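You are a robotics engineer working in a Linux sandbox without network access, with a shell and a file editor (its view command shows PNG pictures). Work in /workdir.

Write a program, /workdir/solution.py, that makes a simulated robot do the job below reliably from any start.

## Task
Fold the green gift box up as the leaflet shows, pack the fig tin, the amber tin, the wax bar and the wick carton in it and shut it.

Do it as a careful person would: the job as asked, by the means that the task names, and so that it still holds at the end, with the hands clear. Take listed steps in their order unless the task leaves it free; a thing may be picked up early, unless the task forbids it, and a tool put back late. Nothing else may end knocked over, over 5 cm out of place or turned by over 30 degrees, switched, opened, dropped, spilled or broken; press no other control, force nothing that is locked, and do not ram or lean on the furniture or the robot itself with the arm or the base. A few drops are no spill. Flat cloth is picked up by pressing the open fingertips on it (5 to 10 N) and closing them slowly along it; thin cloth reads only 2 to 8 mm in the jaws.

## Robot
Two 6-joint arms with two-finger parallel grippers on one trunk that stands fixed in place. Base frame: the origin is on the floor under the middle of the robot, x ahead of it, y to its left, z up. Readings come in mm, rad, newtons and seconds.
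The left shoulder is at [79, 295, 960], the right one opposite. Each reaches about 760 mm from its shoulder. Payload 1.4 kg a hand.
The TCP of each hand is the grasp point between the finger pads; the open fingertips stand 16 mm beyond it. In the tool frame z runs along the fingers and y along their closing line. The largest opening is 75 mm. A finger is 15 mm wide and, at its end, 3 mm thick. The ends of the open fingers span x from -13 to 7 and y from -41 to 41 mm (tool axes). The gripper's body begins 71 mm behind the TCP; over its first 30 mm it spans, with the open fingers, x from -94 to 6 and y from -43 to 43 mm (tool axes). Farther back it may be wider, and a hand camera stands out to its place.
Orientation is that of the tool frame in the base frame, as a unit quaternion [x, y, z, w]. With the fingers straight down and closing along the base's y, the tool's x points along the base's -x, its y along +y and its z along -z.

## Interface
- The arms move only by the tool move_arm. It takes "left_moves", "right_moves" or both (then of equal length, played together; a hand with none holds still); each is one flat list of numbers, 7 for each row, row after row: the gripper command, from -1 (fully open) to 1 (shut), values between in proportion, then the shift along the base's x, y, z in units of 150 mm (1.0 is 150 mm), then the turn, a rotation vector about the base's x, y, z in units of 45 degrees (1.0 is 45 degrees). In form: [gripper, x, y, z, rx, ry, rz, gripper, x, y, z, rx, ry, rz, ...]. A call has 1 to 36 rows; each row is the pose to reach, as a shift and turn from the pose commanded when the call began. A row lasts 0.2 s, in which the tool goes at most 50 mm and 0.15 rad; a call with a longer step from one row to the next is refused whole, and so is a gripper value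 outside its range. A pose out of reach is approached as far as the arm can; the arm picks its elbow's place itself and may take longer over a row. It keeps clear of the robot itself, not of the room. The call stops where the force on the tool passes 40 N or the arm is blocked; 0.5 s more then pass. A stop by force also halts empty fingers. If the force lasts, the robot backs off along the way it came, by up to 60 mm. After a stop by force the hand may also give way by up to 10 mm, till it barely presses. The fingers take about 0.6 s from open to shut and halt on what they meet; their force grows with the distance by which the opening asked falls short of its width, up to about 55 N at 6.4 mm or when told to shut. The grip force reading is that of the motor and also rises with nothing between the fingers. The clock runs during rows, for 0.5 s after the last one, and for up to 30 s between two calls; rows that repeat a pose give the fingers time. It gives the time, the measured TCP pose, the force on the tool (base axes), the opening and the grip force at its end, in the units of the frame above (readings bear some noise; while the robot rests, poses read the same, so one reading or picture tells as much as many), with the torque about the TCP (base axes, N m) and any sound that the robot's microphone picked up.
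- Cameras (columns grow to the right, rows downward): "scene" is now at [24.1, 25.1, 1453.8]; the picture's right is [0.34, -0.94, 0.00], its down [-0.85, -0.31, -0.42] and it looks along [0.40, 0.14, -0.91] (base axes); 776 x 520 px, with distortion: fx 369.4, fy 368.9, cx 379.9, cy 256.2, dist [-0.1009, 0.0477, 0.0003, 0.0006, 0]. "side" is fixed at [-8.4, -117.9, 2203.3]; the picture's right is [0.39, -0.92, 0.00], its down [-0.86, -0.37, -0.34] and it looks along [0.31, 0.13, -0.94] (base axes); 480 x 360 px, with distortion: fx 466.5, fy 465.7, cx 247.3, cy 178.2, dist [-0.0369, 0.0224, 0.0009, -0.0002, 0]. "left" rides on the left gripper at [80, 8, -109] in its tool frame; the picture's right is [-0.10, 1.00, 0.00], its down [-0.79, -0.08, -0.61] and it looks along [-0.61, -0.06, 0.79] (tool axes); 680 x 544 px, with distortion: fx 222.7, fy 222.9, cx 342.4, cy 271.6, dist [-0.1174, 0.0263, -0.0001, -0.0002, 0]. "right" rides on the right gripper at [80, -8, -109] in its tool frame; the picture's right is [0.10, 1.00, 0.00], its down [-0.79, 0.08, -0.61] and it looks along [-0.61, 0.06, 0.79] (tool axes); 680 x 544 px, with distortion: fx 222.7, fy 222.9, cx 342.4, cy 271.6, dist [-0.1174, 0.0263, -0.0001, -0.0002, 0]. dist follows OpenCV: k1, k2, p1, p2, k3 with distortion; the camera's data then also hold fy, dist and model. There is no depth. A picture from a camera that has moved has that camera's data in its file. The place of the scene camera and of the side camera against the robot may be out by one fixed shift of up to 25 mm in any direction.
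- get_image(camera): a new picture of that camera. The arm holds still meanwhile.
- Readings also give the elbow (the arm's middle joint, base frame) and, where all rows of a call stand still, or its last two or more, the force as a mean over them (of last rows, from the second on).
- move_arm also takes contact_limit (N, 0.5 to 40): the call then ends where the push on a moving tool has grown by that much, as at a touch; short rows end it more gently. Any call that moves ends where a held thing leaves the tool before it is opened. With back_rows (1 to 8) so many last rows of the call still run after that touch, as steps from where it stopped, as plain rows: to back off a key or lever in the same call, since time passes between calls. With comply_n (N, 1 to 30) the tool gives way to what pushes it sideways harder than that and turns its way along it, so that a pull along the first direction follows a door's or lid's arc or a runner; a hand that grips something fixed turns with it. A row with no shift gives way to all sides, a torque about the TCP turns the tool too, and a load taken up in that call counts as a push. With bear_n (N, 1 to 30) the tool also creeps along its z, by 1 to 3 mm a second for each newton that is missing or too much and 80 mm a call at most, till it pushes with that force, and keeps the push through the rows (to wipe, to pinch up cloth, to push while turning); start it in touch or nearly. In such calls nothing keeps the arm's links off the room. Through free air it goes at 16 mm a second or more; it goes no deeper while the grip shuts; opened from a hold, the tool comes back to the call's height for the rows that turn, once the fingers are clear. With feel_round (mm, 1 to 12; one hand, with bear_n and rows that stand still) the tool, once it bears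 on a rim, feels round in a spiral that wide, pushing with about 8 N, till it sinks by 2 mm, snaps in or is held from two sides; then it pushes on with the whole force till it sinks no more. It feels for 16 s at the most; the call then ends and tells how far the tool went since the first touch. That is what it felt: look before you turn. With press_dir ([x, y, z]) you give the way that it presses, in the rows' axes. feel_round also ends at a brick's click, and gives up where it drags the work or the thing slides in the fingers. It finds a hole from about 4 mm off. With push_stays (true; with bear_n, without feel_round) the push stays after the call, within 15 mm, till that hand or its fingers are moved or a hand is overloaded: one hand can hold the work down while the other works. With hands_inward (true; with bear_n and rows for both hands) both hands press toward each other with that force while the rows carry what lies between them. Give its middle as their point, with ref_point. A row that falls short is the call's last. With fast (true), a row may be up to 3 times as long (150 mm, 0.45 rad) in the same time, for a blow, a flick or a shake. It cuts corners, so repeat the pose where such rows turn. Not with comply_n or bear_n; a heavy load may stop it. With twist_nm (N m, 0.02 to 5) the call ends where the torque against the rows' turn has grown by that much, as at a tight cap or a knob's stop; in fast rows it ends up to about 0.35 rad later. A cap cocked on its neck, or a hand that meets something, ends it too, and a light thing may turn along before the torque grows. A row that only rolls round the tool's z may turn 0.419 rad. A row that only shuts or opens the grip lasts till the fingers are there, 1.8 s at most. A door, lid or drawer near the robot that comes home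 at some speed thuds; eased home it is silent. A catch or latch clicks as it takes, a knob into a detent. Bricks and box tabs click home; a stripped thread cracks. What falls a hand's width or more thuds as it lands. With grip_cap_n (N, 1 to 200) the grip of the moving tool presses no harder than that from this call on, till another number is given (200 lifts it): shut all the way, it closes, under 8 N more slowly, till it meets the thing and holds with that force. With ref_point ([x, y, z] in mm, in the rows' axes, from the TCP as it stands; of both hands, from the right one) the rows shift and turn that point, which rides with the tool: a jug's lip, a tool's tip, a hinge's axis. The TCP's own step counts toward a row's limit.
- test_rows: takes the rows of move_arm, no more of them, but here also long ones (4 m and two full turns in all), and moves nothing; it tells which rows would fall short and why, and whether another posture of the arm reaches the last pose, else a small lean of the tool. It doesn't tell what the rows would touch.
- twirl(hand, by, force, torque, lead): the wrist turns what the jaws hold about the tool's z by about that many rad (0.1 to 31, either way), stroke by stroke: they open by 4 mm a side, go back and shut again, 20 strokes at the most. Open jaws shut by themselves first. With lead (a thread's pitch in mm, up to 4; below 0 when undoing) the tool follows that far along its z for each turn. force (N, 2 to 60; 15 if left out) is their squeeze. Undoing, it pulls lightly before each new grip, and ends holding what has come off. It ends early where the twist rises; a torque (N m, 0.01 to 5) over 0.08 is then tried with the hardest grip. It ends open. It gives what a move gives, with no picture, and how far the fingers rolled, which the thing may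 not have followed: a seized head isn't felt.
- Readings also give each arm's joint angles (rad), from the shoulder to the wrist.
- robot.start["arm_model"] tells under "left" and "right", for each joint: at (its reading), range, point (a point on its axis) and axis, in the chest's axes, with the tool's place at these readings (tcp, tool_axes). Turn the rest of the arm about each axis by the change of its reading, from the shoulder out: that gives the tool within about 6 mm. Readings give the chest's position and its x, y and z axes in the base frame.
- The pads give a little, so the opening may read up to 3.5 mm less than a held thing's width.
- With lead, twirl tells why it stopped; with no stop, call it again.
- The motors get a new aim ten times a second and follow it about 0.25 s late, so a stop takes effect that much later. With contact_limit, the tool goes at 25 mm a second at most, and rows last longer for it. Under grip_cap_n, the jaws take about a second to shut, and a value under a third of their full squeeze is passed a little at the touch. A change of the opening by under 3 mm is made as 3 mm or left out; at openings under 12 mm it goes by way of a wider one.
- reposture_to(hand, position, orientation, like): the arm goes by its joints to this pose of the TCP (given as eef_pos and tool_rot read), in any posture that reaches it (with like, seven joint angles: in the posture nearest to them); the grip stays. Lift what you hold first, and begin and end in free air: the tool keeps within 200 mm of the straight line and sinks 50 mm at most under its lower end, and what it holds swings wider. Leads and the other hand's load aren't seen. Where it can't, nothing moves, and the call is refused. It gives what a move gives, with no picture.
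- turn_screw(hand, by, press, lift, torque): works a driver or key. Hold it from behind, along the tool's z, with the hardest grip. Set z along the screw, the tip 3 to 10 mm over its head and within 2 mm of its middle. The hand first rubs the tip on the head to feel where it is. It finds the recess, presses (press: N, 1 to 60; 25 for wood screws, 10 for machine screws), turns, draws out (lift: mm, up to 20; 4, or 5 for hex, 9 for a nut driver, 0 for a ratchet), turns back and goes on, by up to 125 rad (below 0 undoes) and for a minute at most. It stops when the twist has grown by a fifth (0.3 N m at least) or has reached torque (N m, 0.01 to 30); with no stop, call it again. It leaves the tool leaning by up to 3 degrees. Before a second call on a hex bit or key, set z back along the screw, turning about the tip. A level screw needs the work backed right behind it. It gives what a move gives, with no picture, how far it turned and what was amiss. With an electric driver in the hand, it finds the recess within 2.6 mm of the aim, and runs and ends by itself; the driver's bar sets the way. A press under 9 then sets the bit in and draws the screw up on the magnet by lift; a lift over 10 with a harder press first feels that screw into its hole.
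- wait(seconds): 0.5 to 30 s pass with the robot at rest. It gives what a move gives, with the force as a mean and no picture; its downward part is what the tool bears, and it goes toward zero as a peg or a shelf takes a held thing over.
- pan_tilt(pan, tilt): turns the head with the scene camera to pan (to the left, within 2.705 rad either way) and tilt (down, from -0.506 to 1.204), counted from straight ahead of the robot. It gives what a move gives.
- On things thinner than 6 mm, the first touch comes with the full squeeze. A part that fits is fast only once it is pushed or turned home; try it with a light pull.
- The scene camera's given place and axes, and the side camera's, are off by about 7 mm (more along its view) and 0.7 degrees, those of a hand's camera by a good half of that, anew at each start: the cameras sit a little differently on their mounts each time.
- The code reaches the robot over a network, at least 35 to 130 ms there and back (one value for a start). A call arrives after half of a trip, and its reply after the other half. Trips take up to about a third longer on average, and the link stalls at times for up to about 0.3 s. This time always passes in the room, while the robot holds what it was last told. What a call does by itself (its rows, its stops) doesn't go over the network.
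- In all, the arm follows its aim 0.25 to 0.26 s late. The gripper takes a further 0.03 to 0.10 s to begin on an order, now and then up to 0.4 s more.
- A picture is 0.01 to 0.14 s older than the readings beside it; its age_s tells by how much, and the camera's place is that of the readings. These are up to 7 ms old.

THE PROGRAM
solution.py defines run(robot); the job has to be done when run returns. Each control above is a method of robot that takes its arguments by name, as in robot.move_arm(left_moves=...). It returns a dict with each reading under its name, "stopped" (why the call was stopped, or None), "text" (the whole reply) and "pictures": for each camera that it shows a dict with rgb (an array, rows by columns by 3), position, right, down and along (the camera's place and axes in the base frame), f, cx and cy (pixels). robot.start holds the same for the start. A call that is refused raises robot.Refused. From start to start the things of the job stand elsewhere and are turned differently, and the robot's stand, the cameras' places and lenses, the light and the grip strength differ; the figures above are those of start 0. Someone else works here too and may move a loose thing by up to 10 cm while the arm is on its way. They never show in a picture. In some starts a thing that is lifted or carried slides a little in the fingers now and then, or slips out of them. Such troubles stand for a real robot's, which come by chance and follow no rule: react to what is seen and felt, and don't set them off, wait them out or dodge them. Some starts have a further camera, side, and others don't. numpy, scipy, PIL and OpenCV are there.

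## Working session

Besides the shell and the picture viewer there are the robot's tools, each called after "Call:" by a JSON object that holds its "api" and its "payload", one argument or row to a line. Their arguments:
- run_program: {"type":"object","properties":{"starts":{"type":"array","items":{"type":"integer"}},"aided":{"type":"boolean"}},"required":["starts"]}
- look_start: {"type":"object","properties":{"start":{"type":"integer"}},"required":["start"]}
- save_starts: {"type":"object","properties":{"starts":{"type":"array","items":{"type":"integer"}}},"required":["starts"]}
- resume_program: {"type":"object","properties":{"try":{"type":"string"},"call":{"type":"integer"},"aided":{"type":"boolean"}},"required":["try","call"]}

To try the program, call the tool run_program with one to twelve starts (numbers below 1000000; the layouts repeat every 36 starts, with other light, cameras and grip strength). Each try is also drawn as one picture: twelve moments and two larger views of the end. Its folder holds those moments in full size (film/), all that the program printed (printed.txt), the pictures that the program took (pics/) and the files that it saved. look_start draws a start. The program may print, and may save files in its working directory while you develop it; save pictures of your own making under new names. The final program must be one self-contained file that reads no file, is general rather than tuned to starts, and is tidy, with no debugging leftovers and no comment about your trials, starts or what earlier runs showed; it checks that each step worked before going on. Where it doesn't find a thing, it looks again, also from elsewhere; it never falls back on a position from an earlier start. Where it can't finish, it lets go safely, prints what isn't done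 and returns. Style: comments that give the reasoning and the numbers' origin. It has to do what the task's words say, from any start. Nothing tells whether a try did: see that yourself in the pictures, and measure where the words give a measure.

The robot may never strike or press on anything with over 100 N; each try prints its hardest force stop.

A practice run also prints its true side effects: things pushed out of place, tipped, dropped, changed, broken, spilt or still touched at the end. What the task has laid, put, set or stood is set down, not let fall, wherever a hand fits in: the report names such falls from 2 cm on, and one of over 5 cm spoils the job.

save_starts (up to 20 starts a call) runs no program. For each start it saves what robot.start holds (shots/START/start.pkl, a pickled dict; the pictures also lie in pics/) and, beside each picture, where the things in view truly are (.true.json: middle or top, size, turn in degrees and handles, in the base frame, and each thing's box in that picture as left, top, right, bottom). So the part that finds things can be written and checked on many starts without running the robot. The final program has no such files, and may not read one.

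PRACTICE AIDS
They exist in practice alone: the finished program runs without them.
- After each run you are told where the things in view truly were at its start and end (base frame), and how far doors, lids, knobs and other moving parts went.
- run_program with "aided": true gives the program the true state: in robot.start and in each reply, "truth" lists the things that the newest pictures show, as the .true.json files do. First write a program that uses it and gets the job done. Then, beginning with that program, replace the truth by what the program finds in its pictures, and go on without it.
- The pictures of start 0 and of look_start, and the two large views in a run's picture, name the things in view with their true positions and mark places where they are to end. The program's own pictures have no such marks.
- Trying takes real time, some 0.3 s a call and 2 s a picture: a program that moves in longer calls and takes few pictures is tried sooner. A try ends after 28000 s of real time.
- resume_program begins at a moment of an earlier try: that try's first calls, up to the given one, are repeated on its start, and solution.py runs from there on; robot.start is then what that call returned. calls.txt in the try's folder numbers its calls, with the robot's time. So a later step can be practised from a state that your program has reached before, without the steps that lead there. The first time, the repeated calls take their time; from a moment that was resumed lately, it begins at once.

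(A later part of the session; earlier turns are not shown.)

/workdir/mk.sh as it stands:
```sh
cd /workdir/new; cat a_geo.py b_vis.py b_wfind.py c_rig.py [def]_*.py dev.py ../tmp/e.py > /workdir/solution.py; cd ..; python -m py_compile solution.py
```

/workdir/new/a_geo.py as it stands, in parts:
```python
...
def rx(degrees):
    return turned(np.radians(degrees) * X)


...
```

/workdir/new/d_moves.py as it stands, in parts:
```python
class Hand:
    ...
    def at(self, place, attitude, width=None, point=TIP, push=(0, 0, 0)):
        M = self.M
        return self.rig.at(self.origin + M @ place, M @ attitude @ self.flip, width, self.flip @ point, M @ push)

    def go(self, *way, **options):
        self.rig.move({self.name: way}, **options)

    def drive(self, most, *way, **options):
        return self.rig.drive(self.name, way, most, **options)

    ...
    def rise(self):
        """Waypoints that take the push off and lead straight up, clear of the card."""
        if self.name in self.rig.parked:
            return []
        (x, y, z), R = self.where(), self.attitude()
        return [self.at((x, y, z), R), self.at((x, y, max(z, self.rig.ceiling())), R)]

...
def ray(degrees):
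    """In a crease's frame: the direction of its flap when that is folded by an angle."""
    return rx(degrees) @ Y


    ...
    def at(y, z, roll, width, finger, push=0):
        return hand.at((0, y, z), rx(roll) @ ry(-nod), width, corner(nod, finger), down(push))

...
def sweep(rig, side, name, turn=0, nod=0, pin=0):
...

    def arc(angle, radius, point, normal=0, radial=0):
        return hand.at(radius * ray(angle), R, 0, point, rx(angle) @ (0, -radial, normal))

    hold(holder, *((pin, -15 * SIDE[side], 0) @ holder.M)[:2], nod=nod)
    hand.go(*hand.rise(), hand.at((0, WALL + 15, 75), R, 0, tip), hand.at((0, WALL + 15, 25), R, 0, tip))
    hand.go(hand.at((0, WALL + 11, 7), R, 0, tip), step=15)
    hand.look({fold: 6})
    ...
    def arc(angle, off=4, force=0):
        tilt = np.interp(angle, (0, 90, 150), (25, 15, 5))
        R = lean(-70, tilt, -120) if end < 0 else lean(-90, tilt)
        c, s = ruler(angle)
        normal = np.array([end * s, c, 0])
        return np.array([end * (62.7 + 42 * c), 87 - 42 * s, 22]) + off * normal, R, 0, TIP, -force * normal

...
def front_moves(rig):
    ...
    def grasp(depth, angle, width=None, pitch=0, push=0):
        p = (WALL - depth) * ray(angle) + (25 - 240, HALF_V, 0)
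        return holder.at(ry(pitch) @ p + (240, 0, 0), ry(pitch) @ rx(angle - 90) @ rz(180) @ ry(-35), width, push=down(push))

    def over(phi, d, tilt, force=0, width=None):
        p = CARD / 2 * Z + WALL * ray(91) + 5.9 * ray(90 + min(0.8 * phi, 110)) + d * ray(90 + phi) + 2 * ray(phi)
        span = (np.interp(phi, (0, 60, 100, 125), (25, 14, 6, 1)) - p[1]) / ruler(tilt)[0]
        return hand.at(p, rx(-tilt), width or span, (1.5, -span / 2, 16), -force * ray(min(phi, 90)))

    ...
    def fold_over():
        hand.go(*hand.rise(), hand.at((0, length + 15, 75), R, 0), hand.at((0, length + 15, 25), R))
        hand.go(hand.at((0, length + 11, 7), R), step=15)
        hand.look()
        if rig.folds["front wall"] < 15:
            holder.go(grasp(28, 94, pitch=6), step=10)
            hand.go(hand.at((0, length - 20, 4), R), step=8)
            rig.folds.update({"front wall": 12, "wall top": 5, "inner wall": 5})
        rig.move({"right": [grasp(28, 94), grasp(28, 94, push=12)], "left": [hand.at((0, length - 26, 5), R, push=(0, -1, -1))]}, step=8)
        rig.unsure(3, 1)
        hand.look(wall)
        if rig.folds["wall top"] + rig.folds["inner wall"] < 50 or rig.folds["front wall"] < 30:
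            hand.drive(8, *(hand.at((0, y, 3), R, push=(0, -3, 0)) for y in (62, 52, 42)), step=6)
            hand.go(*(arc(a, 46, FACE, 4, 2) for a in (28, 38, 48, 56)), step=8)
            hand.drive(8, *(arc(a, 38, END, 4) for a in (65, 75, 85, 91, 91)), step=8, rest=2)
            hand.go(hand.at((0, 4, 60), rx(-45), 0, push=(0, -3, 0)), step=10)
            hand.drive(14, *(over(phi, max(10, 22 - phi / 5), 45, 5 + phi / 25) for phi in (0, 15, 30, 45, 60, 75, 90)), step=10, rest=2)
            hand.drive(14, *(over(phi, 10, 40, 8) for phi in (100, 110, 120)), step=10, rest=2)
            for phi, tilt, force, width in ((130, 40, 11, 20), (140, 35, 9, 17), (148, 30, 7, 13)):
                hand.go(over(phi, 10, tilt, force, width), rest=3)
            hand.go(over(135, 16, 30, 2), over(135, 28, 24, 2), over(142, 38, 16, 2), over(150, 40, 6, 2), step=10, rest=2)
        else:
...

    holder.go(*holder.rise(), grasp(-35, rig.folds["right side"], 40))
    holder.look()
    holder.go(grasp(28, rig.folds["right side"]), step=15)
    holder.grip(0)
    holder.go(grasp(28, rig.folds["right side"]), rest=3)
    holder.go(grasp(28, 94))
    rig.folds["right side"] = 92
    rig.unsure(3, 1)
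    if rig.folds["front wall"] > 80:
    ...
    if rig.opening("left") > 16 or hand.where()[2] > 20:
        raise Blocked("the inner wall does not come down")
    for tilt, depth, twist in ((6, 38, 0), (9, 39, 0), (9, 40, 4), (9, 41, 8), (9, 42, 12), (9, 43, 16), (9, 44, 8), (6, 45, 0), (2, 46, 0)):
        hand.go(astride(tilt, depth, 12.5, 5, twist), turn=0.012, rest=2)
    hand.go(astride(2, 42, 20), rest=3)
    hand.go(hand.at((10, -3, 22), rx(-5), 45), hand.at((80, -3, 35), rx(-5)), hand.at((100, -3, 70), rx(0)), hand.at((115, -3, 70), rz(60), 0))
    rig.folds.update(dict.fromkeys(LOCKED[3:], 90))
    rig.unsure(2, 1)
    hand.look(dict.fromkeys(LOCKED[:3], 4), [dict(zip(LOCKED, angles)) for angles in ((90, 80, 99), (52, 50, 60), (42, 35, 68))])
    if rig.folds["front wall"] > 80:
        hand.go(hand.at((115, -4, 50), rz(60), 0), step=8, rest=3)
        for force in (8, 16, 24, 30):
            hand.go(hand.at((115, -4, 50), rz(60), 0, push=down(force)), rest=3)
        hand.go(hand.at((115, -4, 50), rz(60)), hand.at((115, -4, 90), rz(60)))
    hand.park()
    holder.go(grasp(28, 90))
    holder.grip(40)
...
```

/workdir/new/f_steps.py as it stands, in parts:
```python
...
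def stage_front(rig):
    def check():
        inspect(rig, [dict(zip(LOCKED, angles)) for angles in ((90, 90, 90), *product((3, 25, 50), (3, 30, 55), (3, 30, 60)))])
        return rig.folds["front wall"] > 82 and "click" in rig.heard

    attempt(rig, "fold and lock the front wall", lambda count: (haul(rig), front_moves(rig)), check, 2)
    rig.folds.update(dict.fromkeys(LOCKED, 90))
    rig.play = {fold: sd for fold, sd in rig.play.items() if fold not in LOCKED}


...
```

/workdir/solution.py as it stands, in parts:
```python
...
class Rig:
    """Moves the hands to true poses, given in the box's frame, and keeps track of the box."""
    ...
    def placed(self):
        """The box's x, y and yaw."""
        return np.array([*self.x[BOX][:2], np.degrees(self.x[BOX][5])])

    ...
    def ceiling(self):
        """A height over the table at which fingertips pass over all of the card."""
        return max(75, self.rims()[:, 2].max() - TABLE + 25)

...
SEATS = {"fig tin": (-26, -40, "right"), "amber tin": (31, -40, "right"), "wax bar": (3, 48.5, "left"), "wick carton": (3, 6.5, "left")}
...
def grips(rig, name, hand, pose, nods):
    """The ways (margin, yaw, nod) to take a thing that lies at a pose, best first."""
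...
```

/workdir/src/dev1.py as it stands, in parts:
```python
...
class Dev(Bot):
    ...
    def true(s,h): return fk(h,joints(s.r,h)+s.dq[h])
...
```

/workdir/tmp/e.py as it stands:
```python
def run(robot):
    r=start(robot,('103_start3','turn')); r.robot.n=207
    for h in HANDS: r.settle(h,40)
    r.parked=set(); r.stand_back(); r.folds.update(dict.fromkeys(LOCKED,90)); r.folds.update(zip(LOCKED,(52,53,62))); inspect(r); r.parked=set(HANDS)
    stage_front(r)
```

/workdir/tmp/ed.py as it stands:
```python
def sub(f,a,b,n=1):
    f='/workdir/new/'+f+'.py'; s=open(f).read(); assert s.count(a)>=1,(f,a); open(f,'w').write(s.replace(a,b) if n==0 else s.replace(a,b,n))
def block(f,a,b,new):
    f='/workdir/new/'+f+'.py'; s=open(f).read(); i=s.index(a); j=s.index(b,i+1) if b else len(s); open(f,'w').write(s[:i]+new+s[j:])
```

Call:
{"api": "resume_program", "payload": {
  "try": "103_start4",
  "call": 203,
  "aided": true
}}

```text
start 4: the program ran to its end; ended at 475 s after 39 calls; force stops 0; side effects: none; picture: runs/106_start4/film.png
truly, at the start (base frame, mm): green gift box middle [315.0, -25.0, 741.0], turned -67.0 degrees; fig tin middle [580.0, -297.0, 749.0], turned -171.0 degrees; green gift box inside top [316.0, -25.0, 742.0], turned -67.0 degrees; amber tin middle [396.0, -219.0, 749.0], turned -125.0 degrees; wax bar middle [302.0, 232.0, 749.0], turned 153.0 degrees; wick carton middle [486.0, 304.0, 749.0], turned 164.0 degrees; green gift box left back ear middle [355.0, 111.0, 741.0], turned to 0.0 degrees (shut 90.0, open 0.0); green gift box left side middle [272.0, 77.0, 741.0], turned to 0.0 degrees (shut 90.0, open 0.0); green gift box left lid wing middle [441.0, 136.0, 741.0], turned to 0.0 degrees (shut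 90.0, open 0.0); green gift box back wall middle [398.0, 9.0, 741.0], turned to -0.0 degrees (shut 90.0, open 0.0); green gift box left front ear middle [188.0, 41.0, 741.0], turned to -0.0 degrees (shut 90.0, open 0.0); green gift box lid middle [477.0, 42.0, 741.0], turned to -0.0 degrees (shut 90.0, open 0.0); green gift box front wall middle [232.0, -60.0, 741.0], turned to -0.0 degrees (shut 90.0, open 0.0); green gift box wall top middle [207.0, -70.0, 741.0], turned to -0.0 degrees (shut 90.0, open 0.0); green gift box inner wall middle [182.0, -80.0, 741.0], turned to -0.0 degrees (shut 90.0, open 0.0); green gift box right back ear middle [440.0, -93.0, 741.0], turned to 0.0 degrees (shut 90.0, open 0.0)
truly, at the end (base frame, mm): green gift box middle [386.0, 21.0, 741.0], turned -176.0 degrees; fig tin middle [580.0, -297.0, 749.0], turned -171.0 degrees; green gift box inside top [386.0, 20.0, 743.0], turned -176.0 degrees; amber tin middle [317.0, -315.0, 749.0], turned 130.0 degrees; wax bar middle [238.0, 224.0, 749.0], turned -105.0 degrees; wick carton middle [486.0, 304.0, 749.0], turned 164.0 degrees; green gift box lid flap middle [402.0, -235.0, 741.0], turned to 0.0 degrees (shut 90.0, open 0.0); green gift box lid middle [397.0, -154.0, 741.0], turned to -0.0 degrees (shut 90.0, open 0.0); green gift box right lid wing middle [297.0, -163.0, 741.0], turned to 0.5 degrees (shut 90.0, open 0.0); green gift box wall top middle [382.0, 84.0, 790.0], turned to 90.4 degrees (shut 90.0, open 0.0); green gift box front wall middle [382.0, 87.0, 766.0], turned to 89.4 degrees (shut 90.0, open 0.0); green gift box inner wall middle [382.0, 81.0, 766.0], turned to 88.7 degrees (shut 90.0, open 0.0); green gift box right front ear middle [326.0, 81.0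, 765.0], turned to 89.6 degrees (shut 90.0, open 0.0); green gift box left front ear middle [439.0, 88.0, 765.0], turned to 89.6 degrees (shut 90.0, open 0.0); green gift box left lid wing middle [497.0, -151.0, 742.0], turned to 1.1 degrees (shut 90.0, open 0.0); green gift box back wall middle [391.0, -68.0, 741.0], turned to -0.0 degrees (shut 90.0, open 0.0)
truly, parts that move: green gift box left back ear turns from 90 (shut) to 0 (open) degrees: 0 at the start, 0 to 91.8 on the way, 91.7 at the end; green gift box left side turns from 90 (shut) to 0 (open) degrees: 0 at the start, 0 to 90.3 on the way, 90.3 at the end; green gift box left lid wing turns from 90 (shut) to 0 (open) degrees: 0 at the start, 0 to 1.1 on the way, 1.1 at the end; green gift box back wall turns from 90 (shut) to 0 (open) degrees: -0 at the start, -0.1 to 1.7 on the way, -0 at the end; green gift box left front ear turns from 90 (shut) to 0 (open) degrees: -0 at the start, -0 to 91.9 on the way, 89.6 at the end; green gift box lid turns from 90 (shut) to 0 (open) degrees: -0 at the start, -0 to 1.2 on the way, -0 at the end; green gift box front wall turns from 90 (shut) to 0 (open) degrees: -0 at the start, -0 to 90.6 on the way, 89.4 at the end; green gift box wall top turns from 90 (shut) to 0 (open) degrees: -0 at the start, -0 to 99.8 on the way, 90.4 at the end
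```

```bash
cd /workdir && ./F 106 32 32; grep -c TRY runs/106*/log.txt; sed -i 's/103_start4/103_start3/; s/n=203/n=207/; s/r.folds.update(dict.fromkeys(LOCKED,90))/r.folds.update(dict.fromkeys(LOCKED,90)); r.folds.update(zip(LOCKED,(52,53,62)))/' tmp/e.py; sh mk.sh
```

```text
TRY fold and lock the front wall 0 call 208
   look 210 r  187/213 [-2 -1 -1] box [381 19] -88 off [-0 -1 -1] -0.6 iw=90(104) wt=90(72) OFF
214  l [-62 20 75] is [-62 20 76] F [-4 -6 0] w45.9 g0  TIP [-56.2 3.4] [89.5 71.6 103.9]
   look 215 l  169/181 [1 -4 -0] box [384 21] -88 off [1 -1 -2] -0.8 tilt 1 iw=90(104) wt=90(72) OFF
216  l [-62 -50 22] is [-63 -51 21] F [2 3 -1] w46.2 g0  TIP [-35.6 12.5] [87.0 65.0 83.5]
217  l [-55 -60 11] is [-55 -59 7] F [-3 -3 1] w28.3 g1  TIP [-42.7 7.1] [88.2 72.4 86.4]
218  l [-59 -60 11] is [-61 -58 6] F [3 3 -2] w17.4 g0  TIP [-52.8 3.7] [89.2 73.4 98.1]
219  l [-61 -60 13] is [-62 -58 6] F [3 3 -2] w11.8 g0  TIP [-56.7 3.4] [89.6 71.8 104.4]
220  l [-64 -60 11] is [-63 -61 6] F [-3 -2 2] w12.0 g3  TIP [-57.8 3.3] [89.6 72.2 105.3]
221  l [-66 -60 10] is [-65 -60 6] F [-2 -2 3] w12.0 g2  TIP [-60.1 3.2] [89.8 72.0 108.2]
222  l [-66 -60 9] is [-66 -60 6] F [-2 -1 3] w12.6 g6  TIP [-60.1 3.2] [89.9 72.0 108.2]
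223  l [-66 -60 8] is [-64 -61 4] F [-1 0 5] w11.2 g38  TIP [-60.1 3.2] [90.5 71.3 108.9] BOX[382 20 742 -87 0]
224  l [-67 -60 7] is [-63 -62 5] F [-2 1 5] w10.9 g38  TIP [-60.0 3.2] [90.5 71.7 108.5]
225  l [-67 -60 6] is [-62 -62 4] F [-1 1 5] w11.2 g38  TIP [-60.0 3.1] [90.5 72.4 107.8]
226  l [-67 -60 5] is [-61 -62 4] F [-3 -3 5] w12.9 g0  TIP [-60.1 3.0] [90.3 73.3 107.0]
227  l [-65 -60 4] is [-61 -61 3] F [2 2 2] w12.9 g0  TIP [-59.4 2.9] [90.1 74.8 104.7]
228  l [-62 -60 3] is [-61 -59 3] F [3 3 3] w12.9 g0  TIP [-59.4 2.8] [90.1 75.6 103.9]
229  l [-58 -60 7] is [-61 -63 4] F [-2 -1 -1] w19.9 g0  TIP [-58.9 2.8] [90.0 76.1 102.9] BOX[384 20 742 -86 0]
230  l [-62 55 70] is [-63 54 67] F [2 3 -0]  TIP [-58.9 2.7] [89.6 76.9 102.1]
   look 231 l  127/149 [-0 -4 -1] box [386 20] -87 off [1 0 -2] 0.0 fw=90(90) iw=99(102) wt=82(77) 
232  l [-61 55 50] is [-61 56 51] F [1 1 2]  TIP [-58.9 2.7] [89.6 77.5 101.5]
233  l [-61 55 50] is [-63 55 48] F [1 1 9] ['heard: click, click'] TIP [-58.9 2.0] [89.5 84.5 94.6]
234  l [-61 55 50] is [-62 54 47] F [-1 -1 16]  TIP [-58.9 1.5] [89.8 89.0 90.2]
235  l [-61 55 50] is [-62 53 46] F [-1 -1 23]  TIP [-58.8 1.3] [89.9 90.4 88.7]
236  l [-61 55 50] is [-64 50 40] F [-0 1 27]  TIP [-58.9 1.3] [90.0 90.5 88.7]
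237  l [-61 55 90] is [-61 55 90] F [0 -0 -0]  TIP [-58.9 1.3] [90.0 90.5 88.7]
238  l [-205 -17 116] is [-206 -17 115] F [1 4 0]  TIP [-58.9 1.3] [89.9 90.5 88.7]
   look 242 s  344/375  box [387 21] -87 off [1 -0 -1] -0.6 fw=90(89) iw=90(89) wt=90(90) 
  => fold and lock the front wall True | lbe=92 ls=90 lfe=90 fw=89 wt=90 iw=89 rbe=92 rfe=90 rs=92
1
```

Call:
{"api": "resume_program", "payload": {
  "try": "103_start3",
  "call": 207,
  "aided": true
}}

```text
start 3: the program crashed; ended at 885 s after 252 calls; force stops 0; side effects: none; picture: runs/107_start3/film.png
truly, at the start (base frame, mm): green gift box middle [465.0, -108.0, 741.0], turned -93.0 degrees; fig tin middle [721.0, -292.0, 749.0], turned -63.0 degrees; green gift box inside top [467.0, -108.0, 742.0], turned -93.0 degrees; amber tin middle [493.0, -373.0, 749.0], turned 46.0 degrees; wax bar middle [359.0, 144.0, 749.0], turned 155.0 degrees; wick carton middle [522.0, 118.0, 749.0], turned 65.0 degrees; slat thirty of the second blind middle [212.0, 555.0, 944.0], turned to 0.0 degrees (shut -45.0, open 35.0); slat twenty-nine of the second blind middle [212.0, 555.0, 989.0], turned to 0.0 degrees (shut -45.0, open 35.0); slat thirty-one of the second blind middle [212.0, 555.0, 899.0], turned to 0.0 degrees (shut -45.0, open 35.0); slat twenty-eight of the second blind middle [212.0, 555.0, 1035.0], turned to 0.0 degrees (shut -45.0, open 35.0); slat thirty-two of the second blind middle [212.0, 555.0, 854.0], turned to 0.0 degrees (shut -45.0, open 35.0); slat twenty-seven of the second blind middle [212.0, 555.0, 1080.0], turned to 0.0 degrees (shut -45.0, open 35.0); slat thirty-three of the second blind middle [212.0, 555.0, 809.0], turned to 0.0 degrees (shut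 -45.0, open 35.0); slat thirty-four of the second blind middle [212.0, 555.0, 763.0], turned to 0.0 degrees (shut -45.0, open 35.0); slat thirty-five of the second blind middle [212.0, 555.0, 718.0], turned to 0.0 degrees (shut -45.0, open 35.0); green gift box right front ear middle [367.0, -213.0, 741.0], turned to -0.0 degrees (shut 90.0, open 0.0)
truly, at the end (base frame, mm): green gift box middle [372.0, 32.0, 741.0], turned -175.0 degrees; fig tin middle [721.0, -292.0, 749.0], turned -63.0 degrees; green gift box inside top [372.0, 30.0, 743.0], turned -175.0 degrees; amber tin middle [493.0, -373.0, 749.0], turned 46.0 degrees; wax bar middle [512.0, 207.0, 749.0], turned 77.0 degrees; wick carton middle [574.0, 190.0, 749.0], turned -14.0 degrees; green gift box lid flap middle [394.0, -224.0, 741.0], turned to 0.0 degrees (shut 90.0, open 0.0); green gift box wall top middle [363.0, 135.0, 776.0], turned to 27.4 degrees (shut 90.0, open 0.0); green gift box inner wall middle [365.0, 118.0, 794.0], turned to 69.9 degrees (shut 90.0, open 0.0); green gift box lid middle [387.0, -143.0, 741.0], turned to 0.0 degrees (shut 90.0, open 0.0); green gift box right lid wing middle [287.0, -154.0, 742.0], turned to 1.3 degrees (shut 90.0, open 0.0); green gift box front wall middle [365.0, 116.0, 757.0], turned to 41.1 degrees (shut 90.0, open 0.0); green gift box right front ear middle [308.0, 89.0, 768.0], turned to 90.0 degrees (shut 90.0, open 0.0); green gift box left front ear middle [425.0, 98.0, 767.0], turned to 92.0 degrees (shut 90.0, open 0.0); green gift box left lid wing middle [487.0, -138.0, 742.0], turned to 0.9 degrees (shut 90.0, open 0.0); green gift box back wall middle [380.0, -58.0, 741.0], turned to -0.0 degrees (shut 90.0, open 0.0)
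truly, parts that move: slat thirty of the second blind turns from -45 (shut) to 35 (open) degrees: 0 at the start, 0 to 0 on the way, 0 at the end; slat twenty-nine of the second blind turns from -45 (shut) to 35 (open) degrees: 0 at the start, 0 to 0 on the way, 0 at the end; slat thirty-one of the second blind turns from -45 (shut) to 35 (open) degrees: 0 at the start, 0 to 0 on the way, 0 at the end; slat twenty-eight of the second blind turns from -45 (shut) to 35 (open) degrees: 0 at the start, 0 to 0 on the way, 0 at the end; slat thirty-two of the second blind turns from -45 (shut) to 35 (open) degrees: 0 at the start, 0 to 0 on the way, 0 at the end; slat twenty-seven of the second blind turns from -45 (shut) to 35 (open) degrees: 0 at the start, 0 to 0 on the way, 0 at the end; slat thirty-three of the second blind turns from -45 (shut) to 35 (open) degrees: 0 at the start, 0 to 0 on the way, 0 at the end; slat thirty-four of the second blind turns from -45 (shut) to 35 (open) degrees: 0 at the start, 0 to 0 on the way, 0 at the end
Traceback (most recent call last):
  File "solution.py", line 2098, in run
    stage_front(r)
    ~~~~~~~~~~~^^^
  File "solution.py", line 1929, in stage_front
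    attempt(rig, "fold and lock the front wall", lambda count: (haul(rig), front_moves(rig)), check, 6)
    ~~~~~~~^^^^^^^^^^^^^^^^^^^^^^^^^^^^^^^^^^^^^^^^^^^^^^^^^^^^^^^^^^^^^^^^^^^^^^^^^^^^^^^^^^^^^^^^^^^^
  File "solution.py", line 2077, in attempt
    _attempt(rig,what,st,ch,tries); done.add(what)
    ~~~~~~~~^^^^^^^^^^^^^^^^^^^^^^
  File "solution.py", line 1782, in attempt
    raise Unfinished(f"could not {what}")
<run_path>.Unfinished: could not fold and lock the front wall
```

```bash
cd /workdir && ./F 107 40 40; grep -c TRY runs/107*/log.txt
```

```text
TRY fold and lock the front wall 0 call 212
   look 214 r  184/233 [-1 -4 -1] box [380 20] -88 off [-2 -4 -1] -1.5  
218  l [-181 -60 25] is [-181 -60 24] F [-2 -1 1]  
219  l [-177 -60 7] is [-178 -62 6] F [-1 1 0]  
   look 220 l  288/305 [-1 0 -0] box [380 19] -89 off [-3 -7 -2] -1.8 tilt 1  
221  l [-140 -60 5] is [-138 -62 3] F [-0 0 2]  
   look 222 l  260/270 [1 1 0] box [380 20] -88 off [-3 -5 -1] -1.3 wt=52(53) fw=54(52) iw=61(61) 
223  l [-71 -60 32] is [-70 -60 33] F [-1 -2 2] w65.2 g0  fw=57 lfe=94 wt=55
224  l [-43 -60 50] is [-42 -60 51] F [-3 -3 0] w65.6 g1  fw=83 iw=60 lfe=92 wt=52
227  l [-51 -60 29] is [-53 -61 32] F [-2 -2 5] w38.8 g3  fw=76 iw=90 wt=32
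229  l [-52 -60 12] is [-53 -61 12] F [-1 -3 3] w29.2 g0  TIP [-38.8 12.0] [87.6 49.9 101.9] BOX[385 26 741 -87 0]
230  l [-55 -60 11] is [-54 -61 6] F [-2 -2 2] w27.6 g1  TIP [-42.9 9.1] [88.6 52.4 105.4]
231  l [-59 -60 11] is [-60 -61 5] F [4 3 -0] w19.2 g1  TIP [-50.9 5.8] [89.5 55.9 112.4]
232  l [-61 -60 13] is [-62 -61 5] F [4 4 -2] w12.4 g1  TIP [-56.3 4.5] [90.0 59.6 115.5]
233  l [-64 -60 11] is [-63 -62 4] F [-1 -1 2] w12.4 g1  TIP [-58.0 4.2] [90.1 61.5 115.7]
234  l [-66 -60 10] is [-64 -63 4] F [-3 -3 3] w12.4 g3  TIP [-59.3 4.0] [90.5 62.5 116.4]
235  l [-66 -60 9] is [-66 -61 4] F [-1 -2 3] w12.8 g4  TIP [-60.0 4.0] [90.5 62.5 117.2]
236  l [-66 -60 8] is [-66 -62 4] F [1 1 5] w13.2 g6  TIP [-60.0 4.0] [90.5 62.5 117.2]
237  l [-67 -60 7] is [-66 -63 4] F [0 2 5] w13.6 g9  TIP [-60.0 4.0] [90.5 62.5 117.2]
238  l [-67 -60 6] is [-65 -63 4] F [1 2 5] w14.0 g12  TIP [-60.0 4.0] [90.5 62.5 117.2]
239  l [-67 -60 5] is [-64 -62 3] F [-2 -1 5] w13.2 g6  TIP [-60.0 4.0] [90.5 62.5 117.2]
241  l [-65 -60 4] is [-63 -62 3] F [1 1 3] w12.0 g0  TIP [-59.4 4.1] [90.2 62.4 116.6]
242  l [-62 -60 3] is [-64 -60 3] F [3 3 3] w12.0 g0  TIP [-59.4 4.1] [90.2 62.5 116.5]
243  l [-58 -60 7] is [-56 -62 6] F [-2 -2 -0] w20.4 g1  TIP [-48.6 6.3] [89.1 57.8 107.7]
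244  l [-62 55 70] is [-63 55 69] F [2 5 0]  fw=40 iw=72 wt=30 BOX[388 26 741 -87 0]
   look 245 l  119/146 [1 -10 -2] box [386 22] -89 off [-2 -4 -0] -1.6 wt=80(30) fw=81(40) iw=99(72) OFF
246  l [-62 55 50] is [-61 55 53] F [-0 -2 1]  fw=38 iw=84 wt=37
247  l [-62 55 50] is [-61 54 49] F [1 -0 8]  fw=37 iw=87 lfe=91 ls=90 wt=38
248  l [-62 55 50] is [-62 54 48] F [0 -1 16]  lfe=93
249  l [-62 55 50] is [-62 52 47] F [-1 -1 23]  lfe=95
250  l [-62 55 50] is [-63 48 41] F [-0 1 28]  
251  l [-62 55 90] is [-61 55 89] F [0 0 -2]  fw=41 iw=68 lfe=92 ls=88 wt=28
252  l [-203 -23 116] is [-204 -23 114] F [1 3 -0]  
   look 256 s  416/456  box [386 23] -89 off [-2 -4 -0] -1.7 wt=32(28) fw=41(41) iw=67(68) 
  => fold and lock the front wall False | rfe=90 iw=68 lfe=92 ls=88 fw=41 wt=28 lbe=92 rs=85 rbe=92
6
```

```bash
cd /workdir && python - <<'E'
import sys; sys.path.insert(0,'tmp')
from ed import *
block('d_moves','''            hand.go(over(135, 16, 30, 2), step=10)''','''    holder.go(*holder.rise(), grasp(-35''','''            hand.go(over(135, 16, 30, 2), over(135, 28, 24, 2), over(142, 38, 16, 2), over(150, 40, 6, 2), step=10, rest=2)
        else:
            hand.go(brace(20, 60, 38, 65, 0), brace(25, 32, 38, 65, 0), step=10)
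            hand.drive(9, *(brace(a, 32, 38, 65) for a in (45, 60, 75, 86, 91)),
                       *(brace(91, *how) for how in ((32, 38, 45), (30, 26, 38), (26, 16, 34), (18, 8, 30))), step=5, rest=2)

''')
sub('d_moves','''    def arc(angle, radius, point, normal=0, radial=0, width=0):
        return hand.at(radius * ray(angle), R, width, np.add(point, (0, width / 2, 0)), rx(angle) @ (0, -radial, normal))
''','''    def arc(angle, radius, point, normal=0, radial=0):
        return hand.at(radius * ray(angle), R, 0, point, rx(angle) @ (0, -radial, normal))

    def brace(angle, radius, tilt, width, force=4):
        return hand.at(radius * ray(angle), rx(-tilt), width, (1.5, width / 2, 16), force * ray(angle + 90))
''')
sub('d_moves','((90, 80, 99), (52, 50, 60))','((90, 80, 99), (52, 50, 60), (42, 35, 68))')
sub('f_steps','check, 6)\n    rig.folds.update','check, 2)\n    rig.folds.update')
E
sh mk.sh
```

```text
(no output)
```

Call:
{"api": "resume_program", "payload": {
  "try": "103_start3",
  "call": 207,
  "aided": true
}}

```text
start 3: the program ran to its end; ended at 485 s after 52 calls; force stops 0; side effects: none; picture: runs/108_start3/film.png
truly, at the start (base frame, mm): green gift box middle [465.0, -108.0, 741.0], turned -93.0 degrees; fig tin middle [721.0, -292.0, 749.0], turned -63.0 degrees; green gift box inside top [467.0, -108.0, 742.0], turned -93.0 degrees; amber tin middle [493.0, -373.0, 749.0], turned 46.0 degrees; wax bar middle [359.0, 144.0, 749.0], turned 155.0 degrees; wick carton middle [522.0, 118.0, 749.0], turned 65.0 degrees; slat thirty of the second blind middle [212.0, 555.0, 944.0], turned to 0.0 degrees (shut -45.0, open 35.0); slat twenty-nine of the second blind middle [212.0, 555.0, 989.0], turned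 to 0.0 degrees (shut -45.0, open 35.0); slat thirty-one of the second blind middle [212.0, 555.0, 899.0], turned to 0.0 degrees (shut -45.0, open 35.0); slat twenty-eight of the second blind middle [212.0, 555.0, 1035.0], turned to 0.0 degrees (shut -45.0, open 35.0); slat thirty-two of the second blind middle [212.0, 555.0, 854.0], turned to 0.0 degrees (shut -45.0, open 35.0); slat twenty-seven of the second blind middle [212.0, 555.0, 1080.0], turned to 0.0 degrees (shut -45.0, open 35.0); slat thirty-three of the second blind middle [212.0, 555.0, 809.0], turned to 0.0 degrees (shut -45.0, open 35.0); slat thirty-four of the second blind middle [212.0, 555.0, 763.0], turned to 0.0 degrees (shut -45.0, open 35.0); slat thirty-five of the second blind middle [212.0, 555.0, 718.0], turned to 0.0 degrees (shut -45.0, open 35.0); green gift box right front ear middle [367.0, -213.0, 741.0], turned to -0.0 degrees (shut 90.0, open 0.0)
truly, at the end (base frame, mm): green gift box middle [384.0, 25.0, 741.0], turned -176.0 degrees; fig tin middle [721.0, -292.0, 749.0], turned -63.0 degrees; green gift box inside top [384.0, 24.0, 743.0], turned -176.0 degrees; amber tin middle [493.0, -373.0, 749.0], turned 46.0 degrees; wax bar middle [512.0, 207.0, 749.0], turned 77.0 degrees; wick carton middle [574.0, 190.0, 749.0], turned -14.0 degrees; green gift box lid flap middle [401.0, -231.0, 741.0], turned to 0.0 degrees (shut 90.0, open 0.0); green gift box lid middle [396.0, -150.0, 741.0], turned to 0.0 degrees (shut 90.0, open 0.0); green gift box right lid wing middle [296.0, -159.0, 741.0], turned to 0.6 degrees (shut 90.0, open 0.0); green gift box wall top middle [380.0, 88.0, 790.0], turned to 88.5 degrees (shut 90.0, open 0.0); green gift box front wall middle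 [380.0, 91.0, 766.0], turned to 89.4 degrees (shut 90.0, open 0.0); green gift box inner wall middle [380.0, 85.0, 766.0], turned to 90.7 degrees (shut 90.0, open 0.0); green gift box left lid wing middle [496.0, -146.0, 742.0], turned to 1.0 degrees (shut 90.0, open 0.0); green gift box back wall middle [390.0, -64.0, 741.0], turned to -0.0 degrees (shut 90.0, open 0.0); green gift box right back ear middle [329.0, -40.0, 765.0], turned to 92.3 degrees (shut 90.0, open 0.0); green gift box left back ear middle [448.0, -33.0, 766.0], turned to 91.9 degrees (shut 90.0, open 0.0)
truly, parts that move: slat thirty of the second blind turns from -45 (shut) to 35 (open) degrees: 0 at the start, 0 to 0 on the way, 0 at the end; slat twenty-nine of the second blind turns from -45 (shut) to 35 (open) degrees: 0 at the start, 0 to 0 on the way, 0 at the end; slat thirty-one of the second blind turns from -45 (shut) to 35 (open) degrees: 0 at the start, 0 to 0 on the way, 0 at the end; slat twenty-eight of the second blind turns from -45 (shut) to 35 (open) degrees: 0 at the start, 0 to 0 on the way, 0 at the end; slat thirty-two of the second blind turns from -45 (shut) to 35 (open) degrees: 0 at the start, 0 to 0 on the way, 0 at the end; slat twenty-seven of the second blind turns from -45 (shut) to 35 (open) degrees: 0 at the start, 0 to 0 on the way, 0 at the end; slat thirty-three of the second blind turns from -45 (shut) to 35 (open) degrees: 0 at the start, 0 to 0 on the way, 0 at the end; slat thirty-four of the second blind turns from -45 (shut) to 35 (open) degrees: 0 at the start, 0 to 0 on the way, 0 at the end
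```

```bash
cd /workdir && ./F 108 42 40 | tail -36; grep -c TRY runs/108*/log.txt; sed -i 's/check, 2)/check, 6)/' new/f_steps.py
```

```text
   look 220 l  288/305 [-1 1 -1] box [380 19] -89 off [-3 -6 -2] -1.8 tilt 1  
221  l [-140 -60 5] is [-139 -63 3] F [-2 -2 1]  
   look 222 l  256/263 [0 1 0] box [380 20] -88 off [-3 -5 -0] -1.1 wt=52(53) fw=54(52) iw=61(62) 
223  l [-69 -60 34] is [-68 -60 34] F [-2 -4 2] w65.2 g0  fw=54 lfe=91 wt=55
224  l [-63 -60 43] is [-56 -58 49] F [-1 0 -3] w65.6 g1  fw=59
225  l [-56 -60 48] is [-54 -59 49] F [-2 -0 -3] w65.6 g0  
226  l [-48 -60 51] is [-49 -60 50] F [-2 -0 -2] w65.6 g0  fw=68 iw=60 lfe=94 wt=53
227  l [-42 -60 52] is [-43 -60 51] F [-3 -1 -1] w65.6 g1  fw=79
228  l [-39 -60 52] is [-40 -60 51] F [-3 -1 1] w65.6 g1  fw=84
229  l [-47 -60 46] is [-47 -61 46] F [-1 -0 3] w44.8 g0  fw=89
230  l [-48 -60 38] is [-48 -62 40] F [-4 -4 2] w38.0 g1  fw=87
231  l [-49 -60 31] is [-48 -61 33] F [-5 -4 2] w33.2 g1  iw=64 wt=59
232  l [-50 -60 20] is [-49 -61 24] F [-4 -4 2] w29.2 g0  fw=90 iw=73 wt=67
233  l [-55 -60 11] is [-52 -61 7] F [-3 -4 1] w28.4 g0  TIP [-41.0 7.3] [89.7 71.0 85.7]
234  l [-59 -60 11] is [-59 -60 6] F [3 3 -1] w18.8 g0  TIP [-50.7 4.2] [89.7 71.6 97.3]
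235  l [-61 -60 13] is [-61 -60 6] F [3 3 -2] w12.8 g0  TIP [-56.4 3.4] [89.5 72.0 103.8]
236  l [-64 -60 11] is [-62 -62 4] F [-3 -3 1] w12.4 g1  TIP [-57.8 3.4] [89.8 70.9 106.6]
237  l [-66 -60 10] is [-64 -62 4] F [-3 -2 2] w12.4 g2  TIP [-60.0 3.2] [89.8 72.1 108.0]
238  l [-66 -60 9] is [-65 -61 4] F [-0 -1 3] w12.8 g5  TIP [-60.1 3.2] [89.8 72.1 108.1]
239  l [-66 -60 8] is [-65 -61 4] F [1 2 4] w13.6 g7  TIP [-60.1 3.2] [89.9 72.1 108.1]
240  l [-67 -60 7] is [-65 -62 4] F [2 3 5] w13.6 g10  TIP [-60.0 3.1] [90.5 72.2 108.0]
241  l [-67 -60 6] is [-65 -62 4] F [3 3 5] w14.0 g12  TIP [-60.1 3.1] [90.5 72.6 107.7]
242  l [-67 -60 5] is [-63 -62 4] F [-2 -2 4] w13.2 g6  TIP [-60.0 3.1] [90.5 72.7 107.5]
244  l [-65 -60 4] is [-62 -61 3] F [3 3 3] w12.0 g0  TIP [-59.4 2.9] [90.4 74.5 105.0]
245  l [-62 -60 3] is [-63 -60 3] F [3 3 3] w12.0 g0  TIP [-59.3 2.8] [90.3 75.3 104.1]
246  l [-58 -60 7] is [-60 -62 6] F [-2 -2 -0] w20.0 g0  TIP [-58.9 2.8] [90.3 75.7 103.2]
247  l [-62 55 70] is [-63 55 67] F [2 4 0]  TIP [-58.9 2.7] [90.2 76.5 102.5]
   look 248 l  129/145 [0 -6 -1] box [383 21] -88 off [-1 -4 -0] -1.9 wt=82(76) fw=90(90) iw=99(102) OFF
249  l [-61 55 50] is [-64 52 50] F [-2 -4 2]  TIP [-58.9 2.6] [90.1 78.2 100.8]
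250  l [-61 55 50] is [-65 52 48] F [-0 0 10] ['heard: click, click'] TIP [-58.9 2.1] [90.1 83.1 96.0]
251  l [-61 55 50] is [-65 51 47] F [0 1 17]  TIP [-58.9 2.0] [90.1 83.4 95.7]
252  l [-61 55 50] is [-64 49 46] F [-1 -1 24]  TIP [-58.8 1.5] [90.3 88.0 91.1]
253  l [-61 55 50] is [-66 46 41] F [-1 1 28]  TIP [-58.9 1.5] [90.3 88.5 90.7]
254  l [-61 55 90] is [-63 57 90] F [-1 -1 -1]  TIP [-58.8 1.5] [90.3 88.5 90.6]
255  l [-204 -17 115] is [-204 -18 114] F [-0 5 0]  TIP [-58.8 1.5] [90.3 88.5 90.6]
   look 259 s  328/362  box [383 21] -88 off [-1 -4 -0] -1.9 wt=90(88) fw=89(89) iw=90(91) 
1
```

```bash
cd /workdir && cat new/e_plan.py; for s in 0 2 3; do echo == $s; grep -E "^(TRY|BLOCKED|PLAN|END)" runs/103_start$s/log.txt | grep -B1 -A1 -E "short|END|PLAN" | cut -c1-260 | head -14; done
```

```text
# ---------------------------------------------------------------- planning

def inside_table(rig, points):
    """How far points lie inside the table's edges."""
    return np.minimum(points[..., :2] - rig.table, rig.table + TABLE_SIZE - points[..., :2]).min(-1)


def off_leaflet(rig, points):
    """How far points stay off the leaflet and the space behind it."""
    x, y, z = ((points - (*rig.leaflet[:2], TABLE)) @ rz(rig.leaflet[2])).T
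    c, s = SHEET[1, 2], SHEET[1, 0]
    return np.max([z * s - x * c, -y, y - SHEET_SIZE[0], z - SHEET_SIZE[1] * c], 0).min()


def margin(rig, hand, p, R):
    """How safe a pose is: 1 with ample reach and room, 0 at a limit. Walls and furniture stand some
    100 mm beyond the table's ends and right behind it."""
    points = np.vstack([p + HULL @ R.T, p])
    x, y = (points[:, :2] - rig.table).T
    return min(leeway(hand, p, R) / 0.15, room(p, R) / 10, off_leaflet(rig, points) / 25,
               (TABLE_SIZE[0] - x.max()) / 20, (y.min() + 100) / 20, (TABLE_SIZE[1] + 100 - y.max()) / 20)


class Rehearsal(Rig):
    """Goes through moves without the robot, and notes what they ask of the hands and where the card is."""

    def __init__(self, pose, folds, moves):
        self.x, self.P, self.stand = np.zeros(36), np.zeros((36, 36)), np.array(pose, float)
        self.folds, self.play, self.parked = {**dict.fromkeys(FOLDS, 0), **folds}, {}, set(HANDS)
        self.aim, self.clamped, self.moments, self.card, self.pressed = {}, False, [], [], [self.stand * (1, 1, 0)]
        self.place(pose)
        moves(self)

    def pose(self, hand, x=None):
        return self.aim[hand][:2]

    def look(self, name, loose=None, guesses=()):
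        self.card.append(self.rims())
        for guess in guesses[:1] * (len(guesses) == 2):
            self.folds.update(guess)

    def park(self, hand):
        self.parked.add(hand)

    def move(self, ways, **_):
        self.parked -= set(ways)
        for hand, way in ways.items():
            for waypoint in way:
                self.aim[hand] = p, R, _, wrench = waypoint
                self.pressed += [p + R @ TIP] * int(wrench[2] < -5.5)
                self.moments.append([(name, *self.pose(name)) for name in (hand, OTHER[hand]) if name not in self.parked])

    def drive(self, hand, way, most, **_):
        self.move({hand: way})
        return 0

    def opening(self, hand):
        return 0

    def unsure(self, *_):
        pass

    def shift(self, pose):
        """The turn and shift that take the rehearsal to another pose of the box."""
        B = rz(pose[2] - self.stand[2])
        return B, (*pose[:2], 0) - B @ (*self.stand[:2], 0)

    def margin(self, rig, pose, least=-np.inf):
        """The least margin of all moments, up to 1; the count ends once it is below least."""
        B, t = self.shift(pose)
        worst = min(1, off_leaflet(rig, np.vstack(self.card) @ B.T + t) / 20, inside_table(rig, self.pressed @ B.T + t).min() / 8)
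        for moment in self.moments:
            poses = [(hand, B @ p + t, B @ R) for hand, p, R in moment]
            worst = min(worst, margin(rig, *poses[0]))
            if len(poses) == 2 and min(leeway(*pose) for pose in poses) > -9:
                worst = min(worst, (cdist(bones(*poses[0]), bones(*poses[1])).min() - APART) / 20)
            if worst < least:
                break
        return worst

    def footprint(self, pose):
        """Points of the table that the card covers or that the hands pass lower over than a tin is high."""
        points = np.vstack([*self.card, *(np.vstack([p + HULL @ R.T, p + R @ TIP]) for (_, p, R), *_ in self.moments)])
        B, t = self.shift(pose)
        return (points[points[:, 2] < TABLE + 34] @ B.T + t)[:, :2]


APART = 100


def choose_stand(rig, rehearsal, wish):
    """The pose of the box at which the rehearsed moves have the best margin, less a price for its
    distance from a wish."""
    poses = np.array(list(product(range(320, 451, 10), range(-100, 121, 20), rehearsal.stand[2] + np.array([-8, 0, 8]))))
    prices = np.linalg.norm((poses - wish) / (300, 300, 40), axis=1)
    best = -np.inf, wish
    for price, pose in zip(np.sort(prices), poses[prices.argsort()]):
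        if 1 - price > best[0]:
            best = max(best, (rehearsal.margin(rig, pose, best[0] + price) - price, pose), key=lambda option: option[0])
    return best[1]


def swept(folds, start, end):
    """Points of the table that the card covers on its way from one pose to another."""
    points = rim_points(frames(folds), RIM_POINT[::5], RIM_PANEL[::5])
    points = np.vstack([points[points[:, 2] < 34], (0, 0, 0), (175, 0, 0) if not folds.get("back wall") else (0, 0, 0)])
    return np.vstack([(points @ rz(yaw).T)[:, :2] + (x, y) for x, y, yaw in np.linspace(start, end, 16)])


== 0
PLAN [272 -344] [664 216 0] ('right', ('left', 0, 0), ('right', 0, 0, 0)) [460 71 -49]1.0 [390 0 0]1.0 [380 40 -88]0.5 [370 0 -122]1.0 [360 -20 -48]1.0 [370 0 -88]1.0 [320 60 -80]0.9
TRY put the amber tin aside 0 call 22
--
TRY pack the wax bar 0 call 328
BLOCKED the left arm is too short
TRY pack the wax bar 1 call 334
BLOCKED the left arm is too short
TRY pack the wax bar 2 call 339
BLOCKED the left arm is too short
TRY pack the wax bar 3 call 344
BLOCKED the left arm is too short
TRY pack the wax bar 4 call 349
BLOCKED the left arm is too short
TRY pack the wax bar 5 call 354
== 2
PLAN [272 -452] [652 120 -4] ('right', ('right', 0, 0), ('right', 0, 15, 0)) [449 -45 19]0.6 [390 0 0]1.0 [380 20 -88]0.5 [370 0 -122]1.0 [360 -20 -48]1.0 [370 0 -88]1.0 [360 20 -88]1.0
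TRY fold the right side 0 call 22
--
TRY pack the amber tin 0 call 340
END Unfinished there is no place to put the amber tin out of the way
== 3
PLAN [276 -512] [676 16 0] ('right', ('right', 0, 0), ('right', 0, 0, -70)) [461 -116 -5]1.0 [380 0 0]0.8 [380 20 -88]0.5 [370 0 -122]1.0 [360 -20 -48]1.0 [370 0 -88]1.0 [360 20 -88]1.0
TRY fold the right side 0 call 22
--
TRY put the wick carton aside 0 call 58
BLOCKED the left arm is too short
TRY put the wick carton aside 1 call 61
--
BLOCKED the box is not as expected
END Unfinished could not fold and lock the front wall
```

```bash
cd /workdir && ./T 103_start0 "TRY pack the wax bar 0" "TRY pack the wax bar 1" 12 170;  ./T 103_start3 "TRY put the wick carton aside 0" "TRY put the wick carton aside 2" 16 170; ./T 103_start2 "TRY pack the fig tin" "END" 8 170; cat > tmp/t20.py <<'E'
import sys,pickle,glob; sys.path.insert(0,'/workdir')
import os; os.chdir('/workdir/tmp')
from solution import *
def load(run,name):
    r=Rig.__new__(Rig); d=pickle.load(open(f'/workdir/runs/{run}/state_{name}.pkl','rb')); r.__dict__.update(d); return r
if __name__=='__main__':
    r=load('103_start2','wings'); print(r.goods,r.leaflet,r.placed(),r.ceiling())
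    for n in r.goods: print(n,[(round(a,2),int(b),c) for a,b,c in grips(r,n,SEATS[n][2],r.goods[n],(-30,-15,0,10,20,30,40,50,60))[:4]])
E
python tmp/t20.py; python - <<'E'
import json,glob
import numpy as np
P={}
for f in sorted(glob.glob('/workdir/shots/*/pics/*scene*.true.json')+glob.glob('/workdir/shots/*/*scene*.true.json')):
    s=int(f.split('/')[3]); d=json.load(open(f)); d=d['things'] if isinstance(d,dict) else d
    for t in d:
        if t['name'] in('fig tin','amber tin','wax bar','wick carton'): P.setdefault(t['name'],{})[s%36]=t['centre'][:2]
for n,v in P.items():
    sh=np.array([60,-300 if 'tin' in n else 300]); d={s:int(np.linalg.norm(np.array(p)-sh)) for s,p in v.items()}
    print(n,len(d),sorted(((b,a,[int(x) for x in v[a]]) for a,b in d.items()),reverse=True)[:7],sorted(d.values())[:3])
E
```

```text
TRY pack the wax bar 0 call 328
329  r [289 -7 165] is [291 -11 162] F [-1 -5 -0] w54.4 g0  
LIMIT left -9.0
329  l [-179 311 55] is [-156 71 165] F [0 -0 1] w24.2 g0  
BLOCKED the left arm is too short
330  l [-156 71 165] is [-157 71 164] F [0 -4 -1] w75.0 g0  
331  l [-154 67 165] is [-156 68 163] F [-0 4 0] w75.0 g0  
   sight 332 wax bar 0.67 [614 275 13] off [15 -16] z 749.0 tilt 0
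   sight 333 wax bar 0.00 
   sight 334 wax bar 0.93 [598 287 109] off [-1 -4] z 749.0 tilt 0
  => pack the wax bar False | iw=89 wt=90 fw=89 rfe=90 lfe=90 rs=89 ls=90 bw=21 lbe=92 rbe=92 lw=96 rw=94 f=55
TRY pack the wax bar 1 call 334
362  r [-0 86 21] is [1 85 20] F [-1 0 2] w39.6 g0  
363  r [-0 86 21] is [1 84 19] F [3 -4 1] w1.6 g58  ls=90 BOX[382 37 741 -86 0]
364  r [13 80 21] is [12 78 19] F [-5 6 2] w1.6 g58  BOX[377 27 742 -86 0]
365  r [0 86 79] is [5 83 74] F [4 -5 -2] w39.6 g0  ls=88
   look 366 r  145/228 [0 1 -0] box [380 20] -88 off [4 -7 -1] -1.8 iw=67(82) wt=39(31) rs=90(84) OFF
367  r [244 -31 129] is [246 -33 127] F [-0 3 0] w39.6 g0  
368  r [25 -87 84] is [27 -89 81] F [1 -0 1] w39.6 g0  
   look 369 r RAISED 124/200 [0 0 0] box [380 20] -88 off [4 -7 -1] -1.8 iw=67(82) wt=39(31) rs=90(84) OFF
BLOCKED the box is not as expected
370  r [27 -89 81] is [29 -92 77] F [-1 2 0] w74.4 g0  
371  r [244 -31 129] is [246 -34 127] F [-1 -2 -0] w74.4 g0  
   look 372 s  372/399  box [375 23] -88 off [-1 -4 -1] -1.9 iw=59(82) fw=48(52) wt=55(31) OFF
  => fold and lock the front wall False | rfe=90 iw=82 lfe=88 ls=88 fw=52 wt=31 lbe=92 rs=84 rbe=92
END Unfinished could not fold and lock the front wall

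FINAL rfe=90 iw=82 lfe=88 ls=88 fw=52 wt=31 lbe=92 bw=-0 rs=84 lw=1 rbe=92 l=-0 rw=1 f=0 [342 322 8] [407 89 8] [-170 148 8] [-149 209 8] calls 373 1278s
336  r [-26 -40 14] is [-23 -43 10] F [0 0 1] w48.3 g11  
337  r [-26 -40 3] is [-24 -42 5] F [1 0 3] w48.3 g11  
338  r [-26 -40 4] is [-24 -42 5] F [2 -0 1] w54.1 g0  
339  r [-26 -40 70] is [-23 -44 66] F [-0 1 -2] w54.4 g0  
   sight 340 fig tin 0.73 [318 48 85] off [-3 3] z 752.0 tilt 0
  => pack the fig tin True | rfe=90 iw=89 wt=90 fw=89 rs=91 lfe=90 ls=90 rbe=91 bw=12 lbe=91 lw=96 l=8 f=54 rw=95
TRY pack the amber tin 0 call 340
END Unfinished there is no place to put the amber tin out of the way
{'fig tin': array([344, -309, 117]), 'amber tin': array([715, -176, 176]), 'wax bar': array([437, 303, 156]), 'wick carton': array([522, 242, 105])} [652 120 -4] [365 16 -88] 116.68796555052802
fig tin [(1.5, 0, 20), (1.4, 0, 10), (1.39, -20, 10), (1.38, 40, 30)]
amber tin [(np.float64(0.12), 0, 50), (np.float64(0.12), 20, 50), (np.float64(0.12), -20, 50), (np.float64(0.12), 40, 50)]
wax bar [(np.float64(1.49), 335, 20), (np.float64(1.39), 335, 30), (np.float64(1.39), 335, 10), (np.float64(1.29), 335, 40)]
wick carton [(np.float64(1.46), 285, 20), (np.float64(1.36), 285, 30), (np.float64(1.36), 285, 10), (np.float64(1.26), 285, 40)]
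fig tin 36 [(661, 3, [721, -292]), (520, 4, [580, -297]), (461, 31, [503, -169]), (456, 29, [516, -299]), (434, 10, [488, -224]), (416, 0, [475, -266]), (401, 8, [461, -307])] [191, 195, 200]
amber tin 36 [(675, 2, [723, -170]), (620, 1, [640, -79]), (616, 10, [647, -113]), (527, 11, [564, -144]), (488, 35, [541, -212]), (469, 14, [526, -246]), (466, 25, [526, -277])] [211, 237, 242]
wax bar 36 [(554, 1, [594, 451]), (542, 0, [602, 284]), (479, 35, [539, 276]), (467, 28, [510, 175]), (443, 7, [503, 298]), (442, 8, [468, 130]), (404, 26, [455, 212])] [168, 194, 195]
wick carton 36 [(496, 3, [522, 118]), (470, 27, [530, 305]), (458, 19, [507, 198]), (456, 25, [515, 263]), (449, 30, [509, 308]), (435, 12, [495, 284]), (426, 4, [486, 304])] [154, 155, 195]
```

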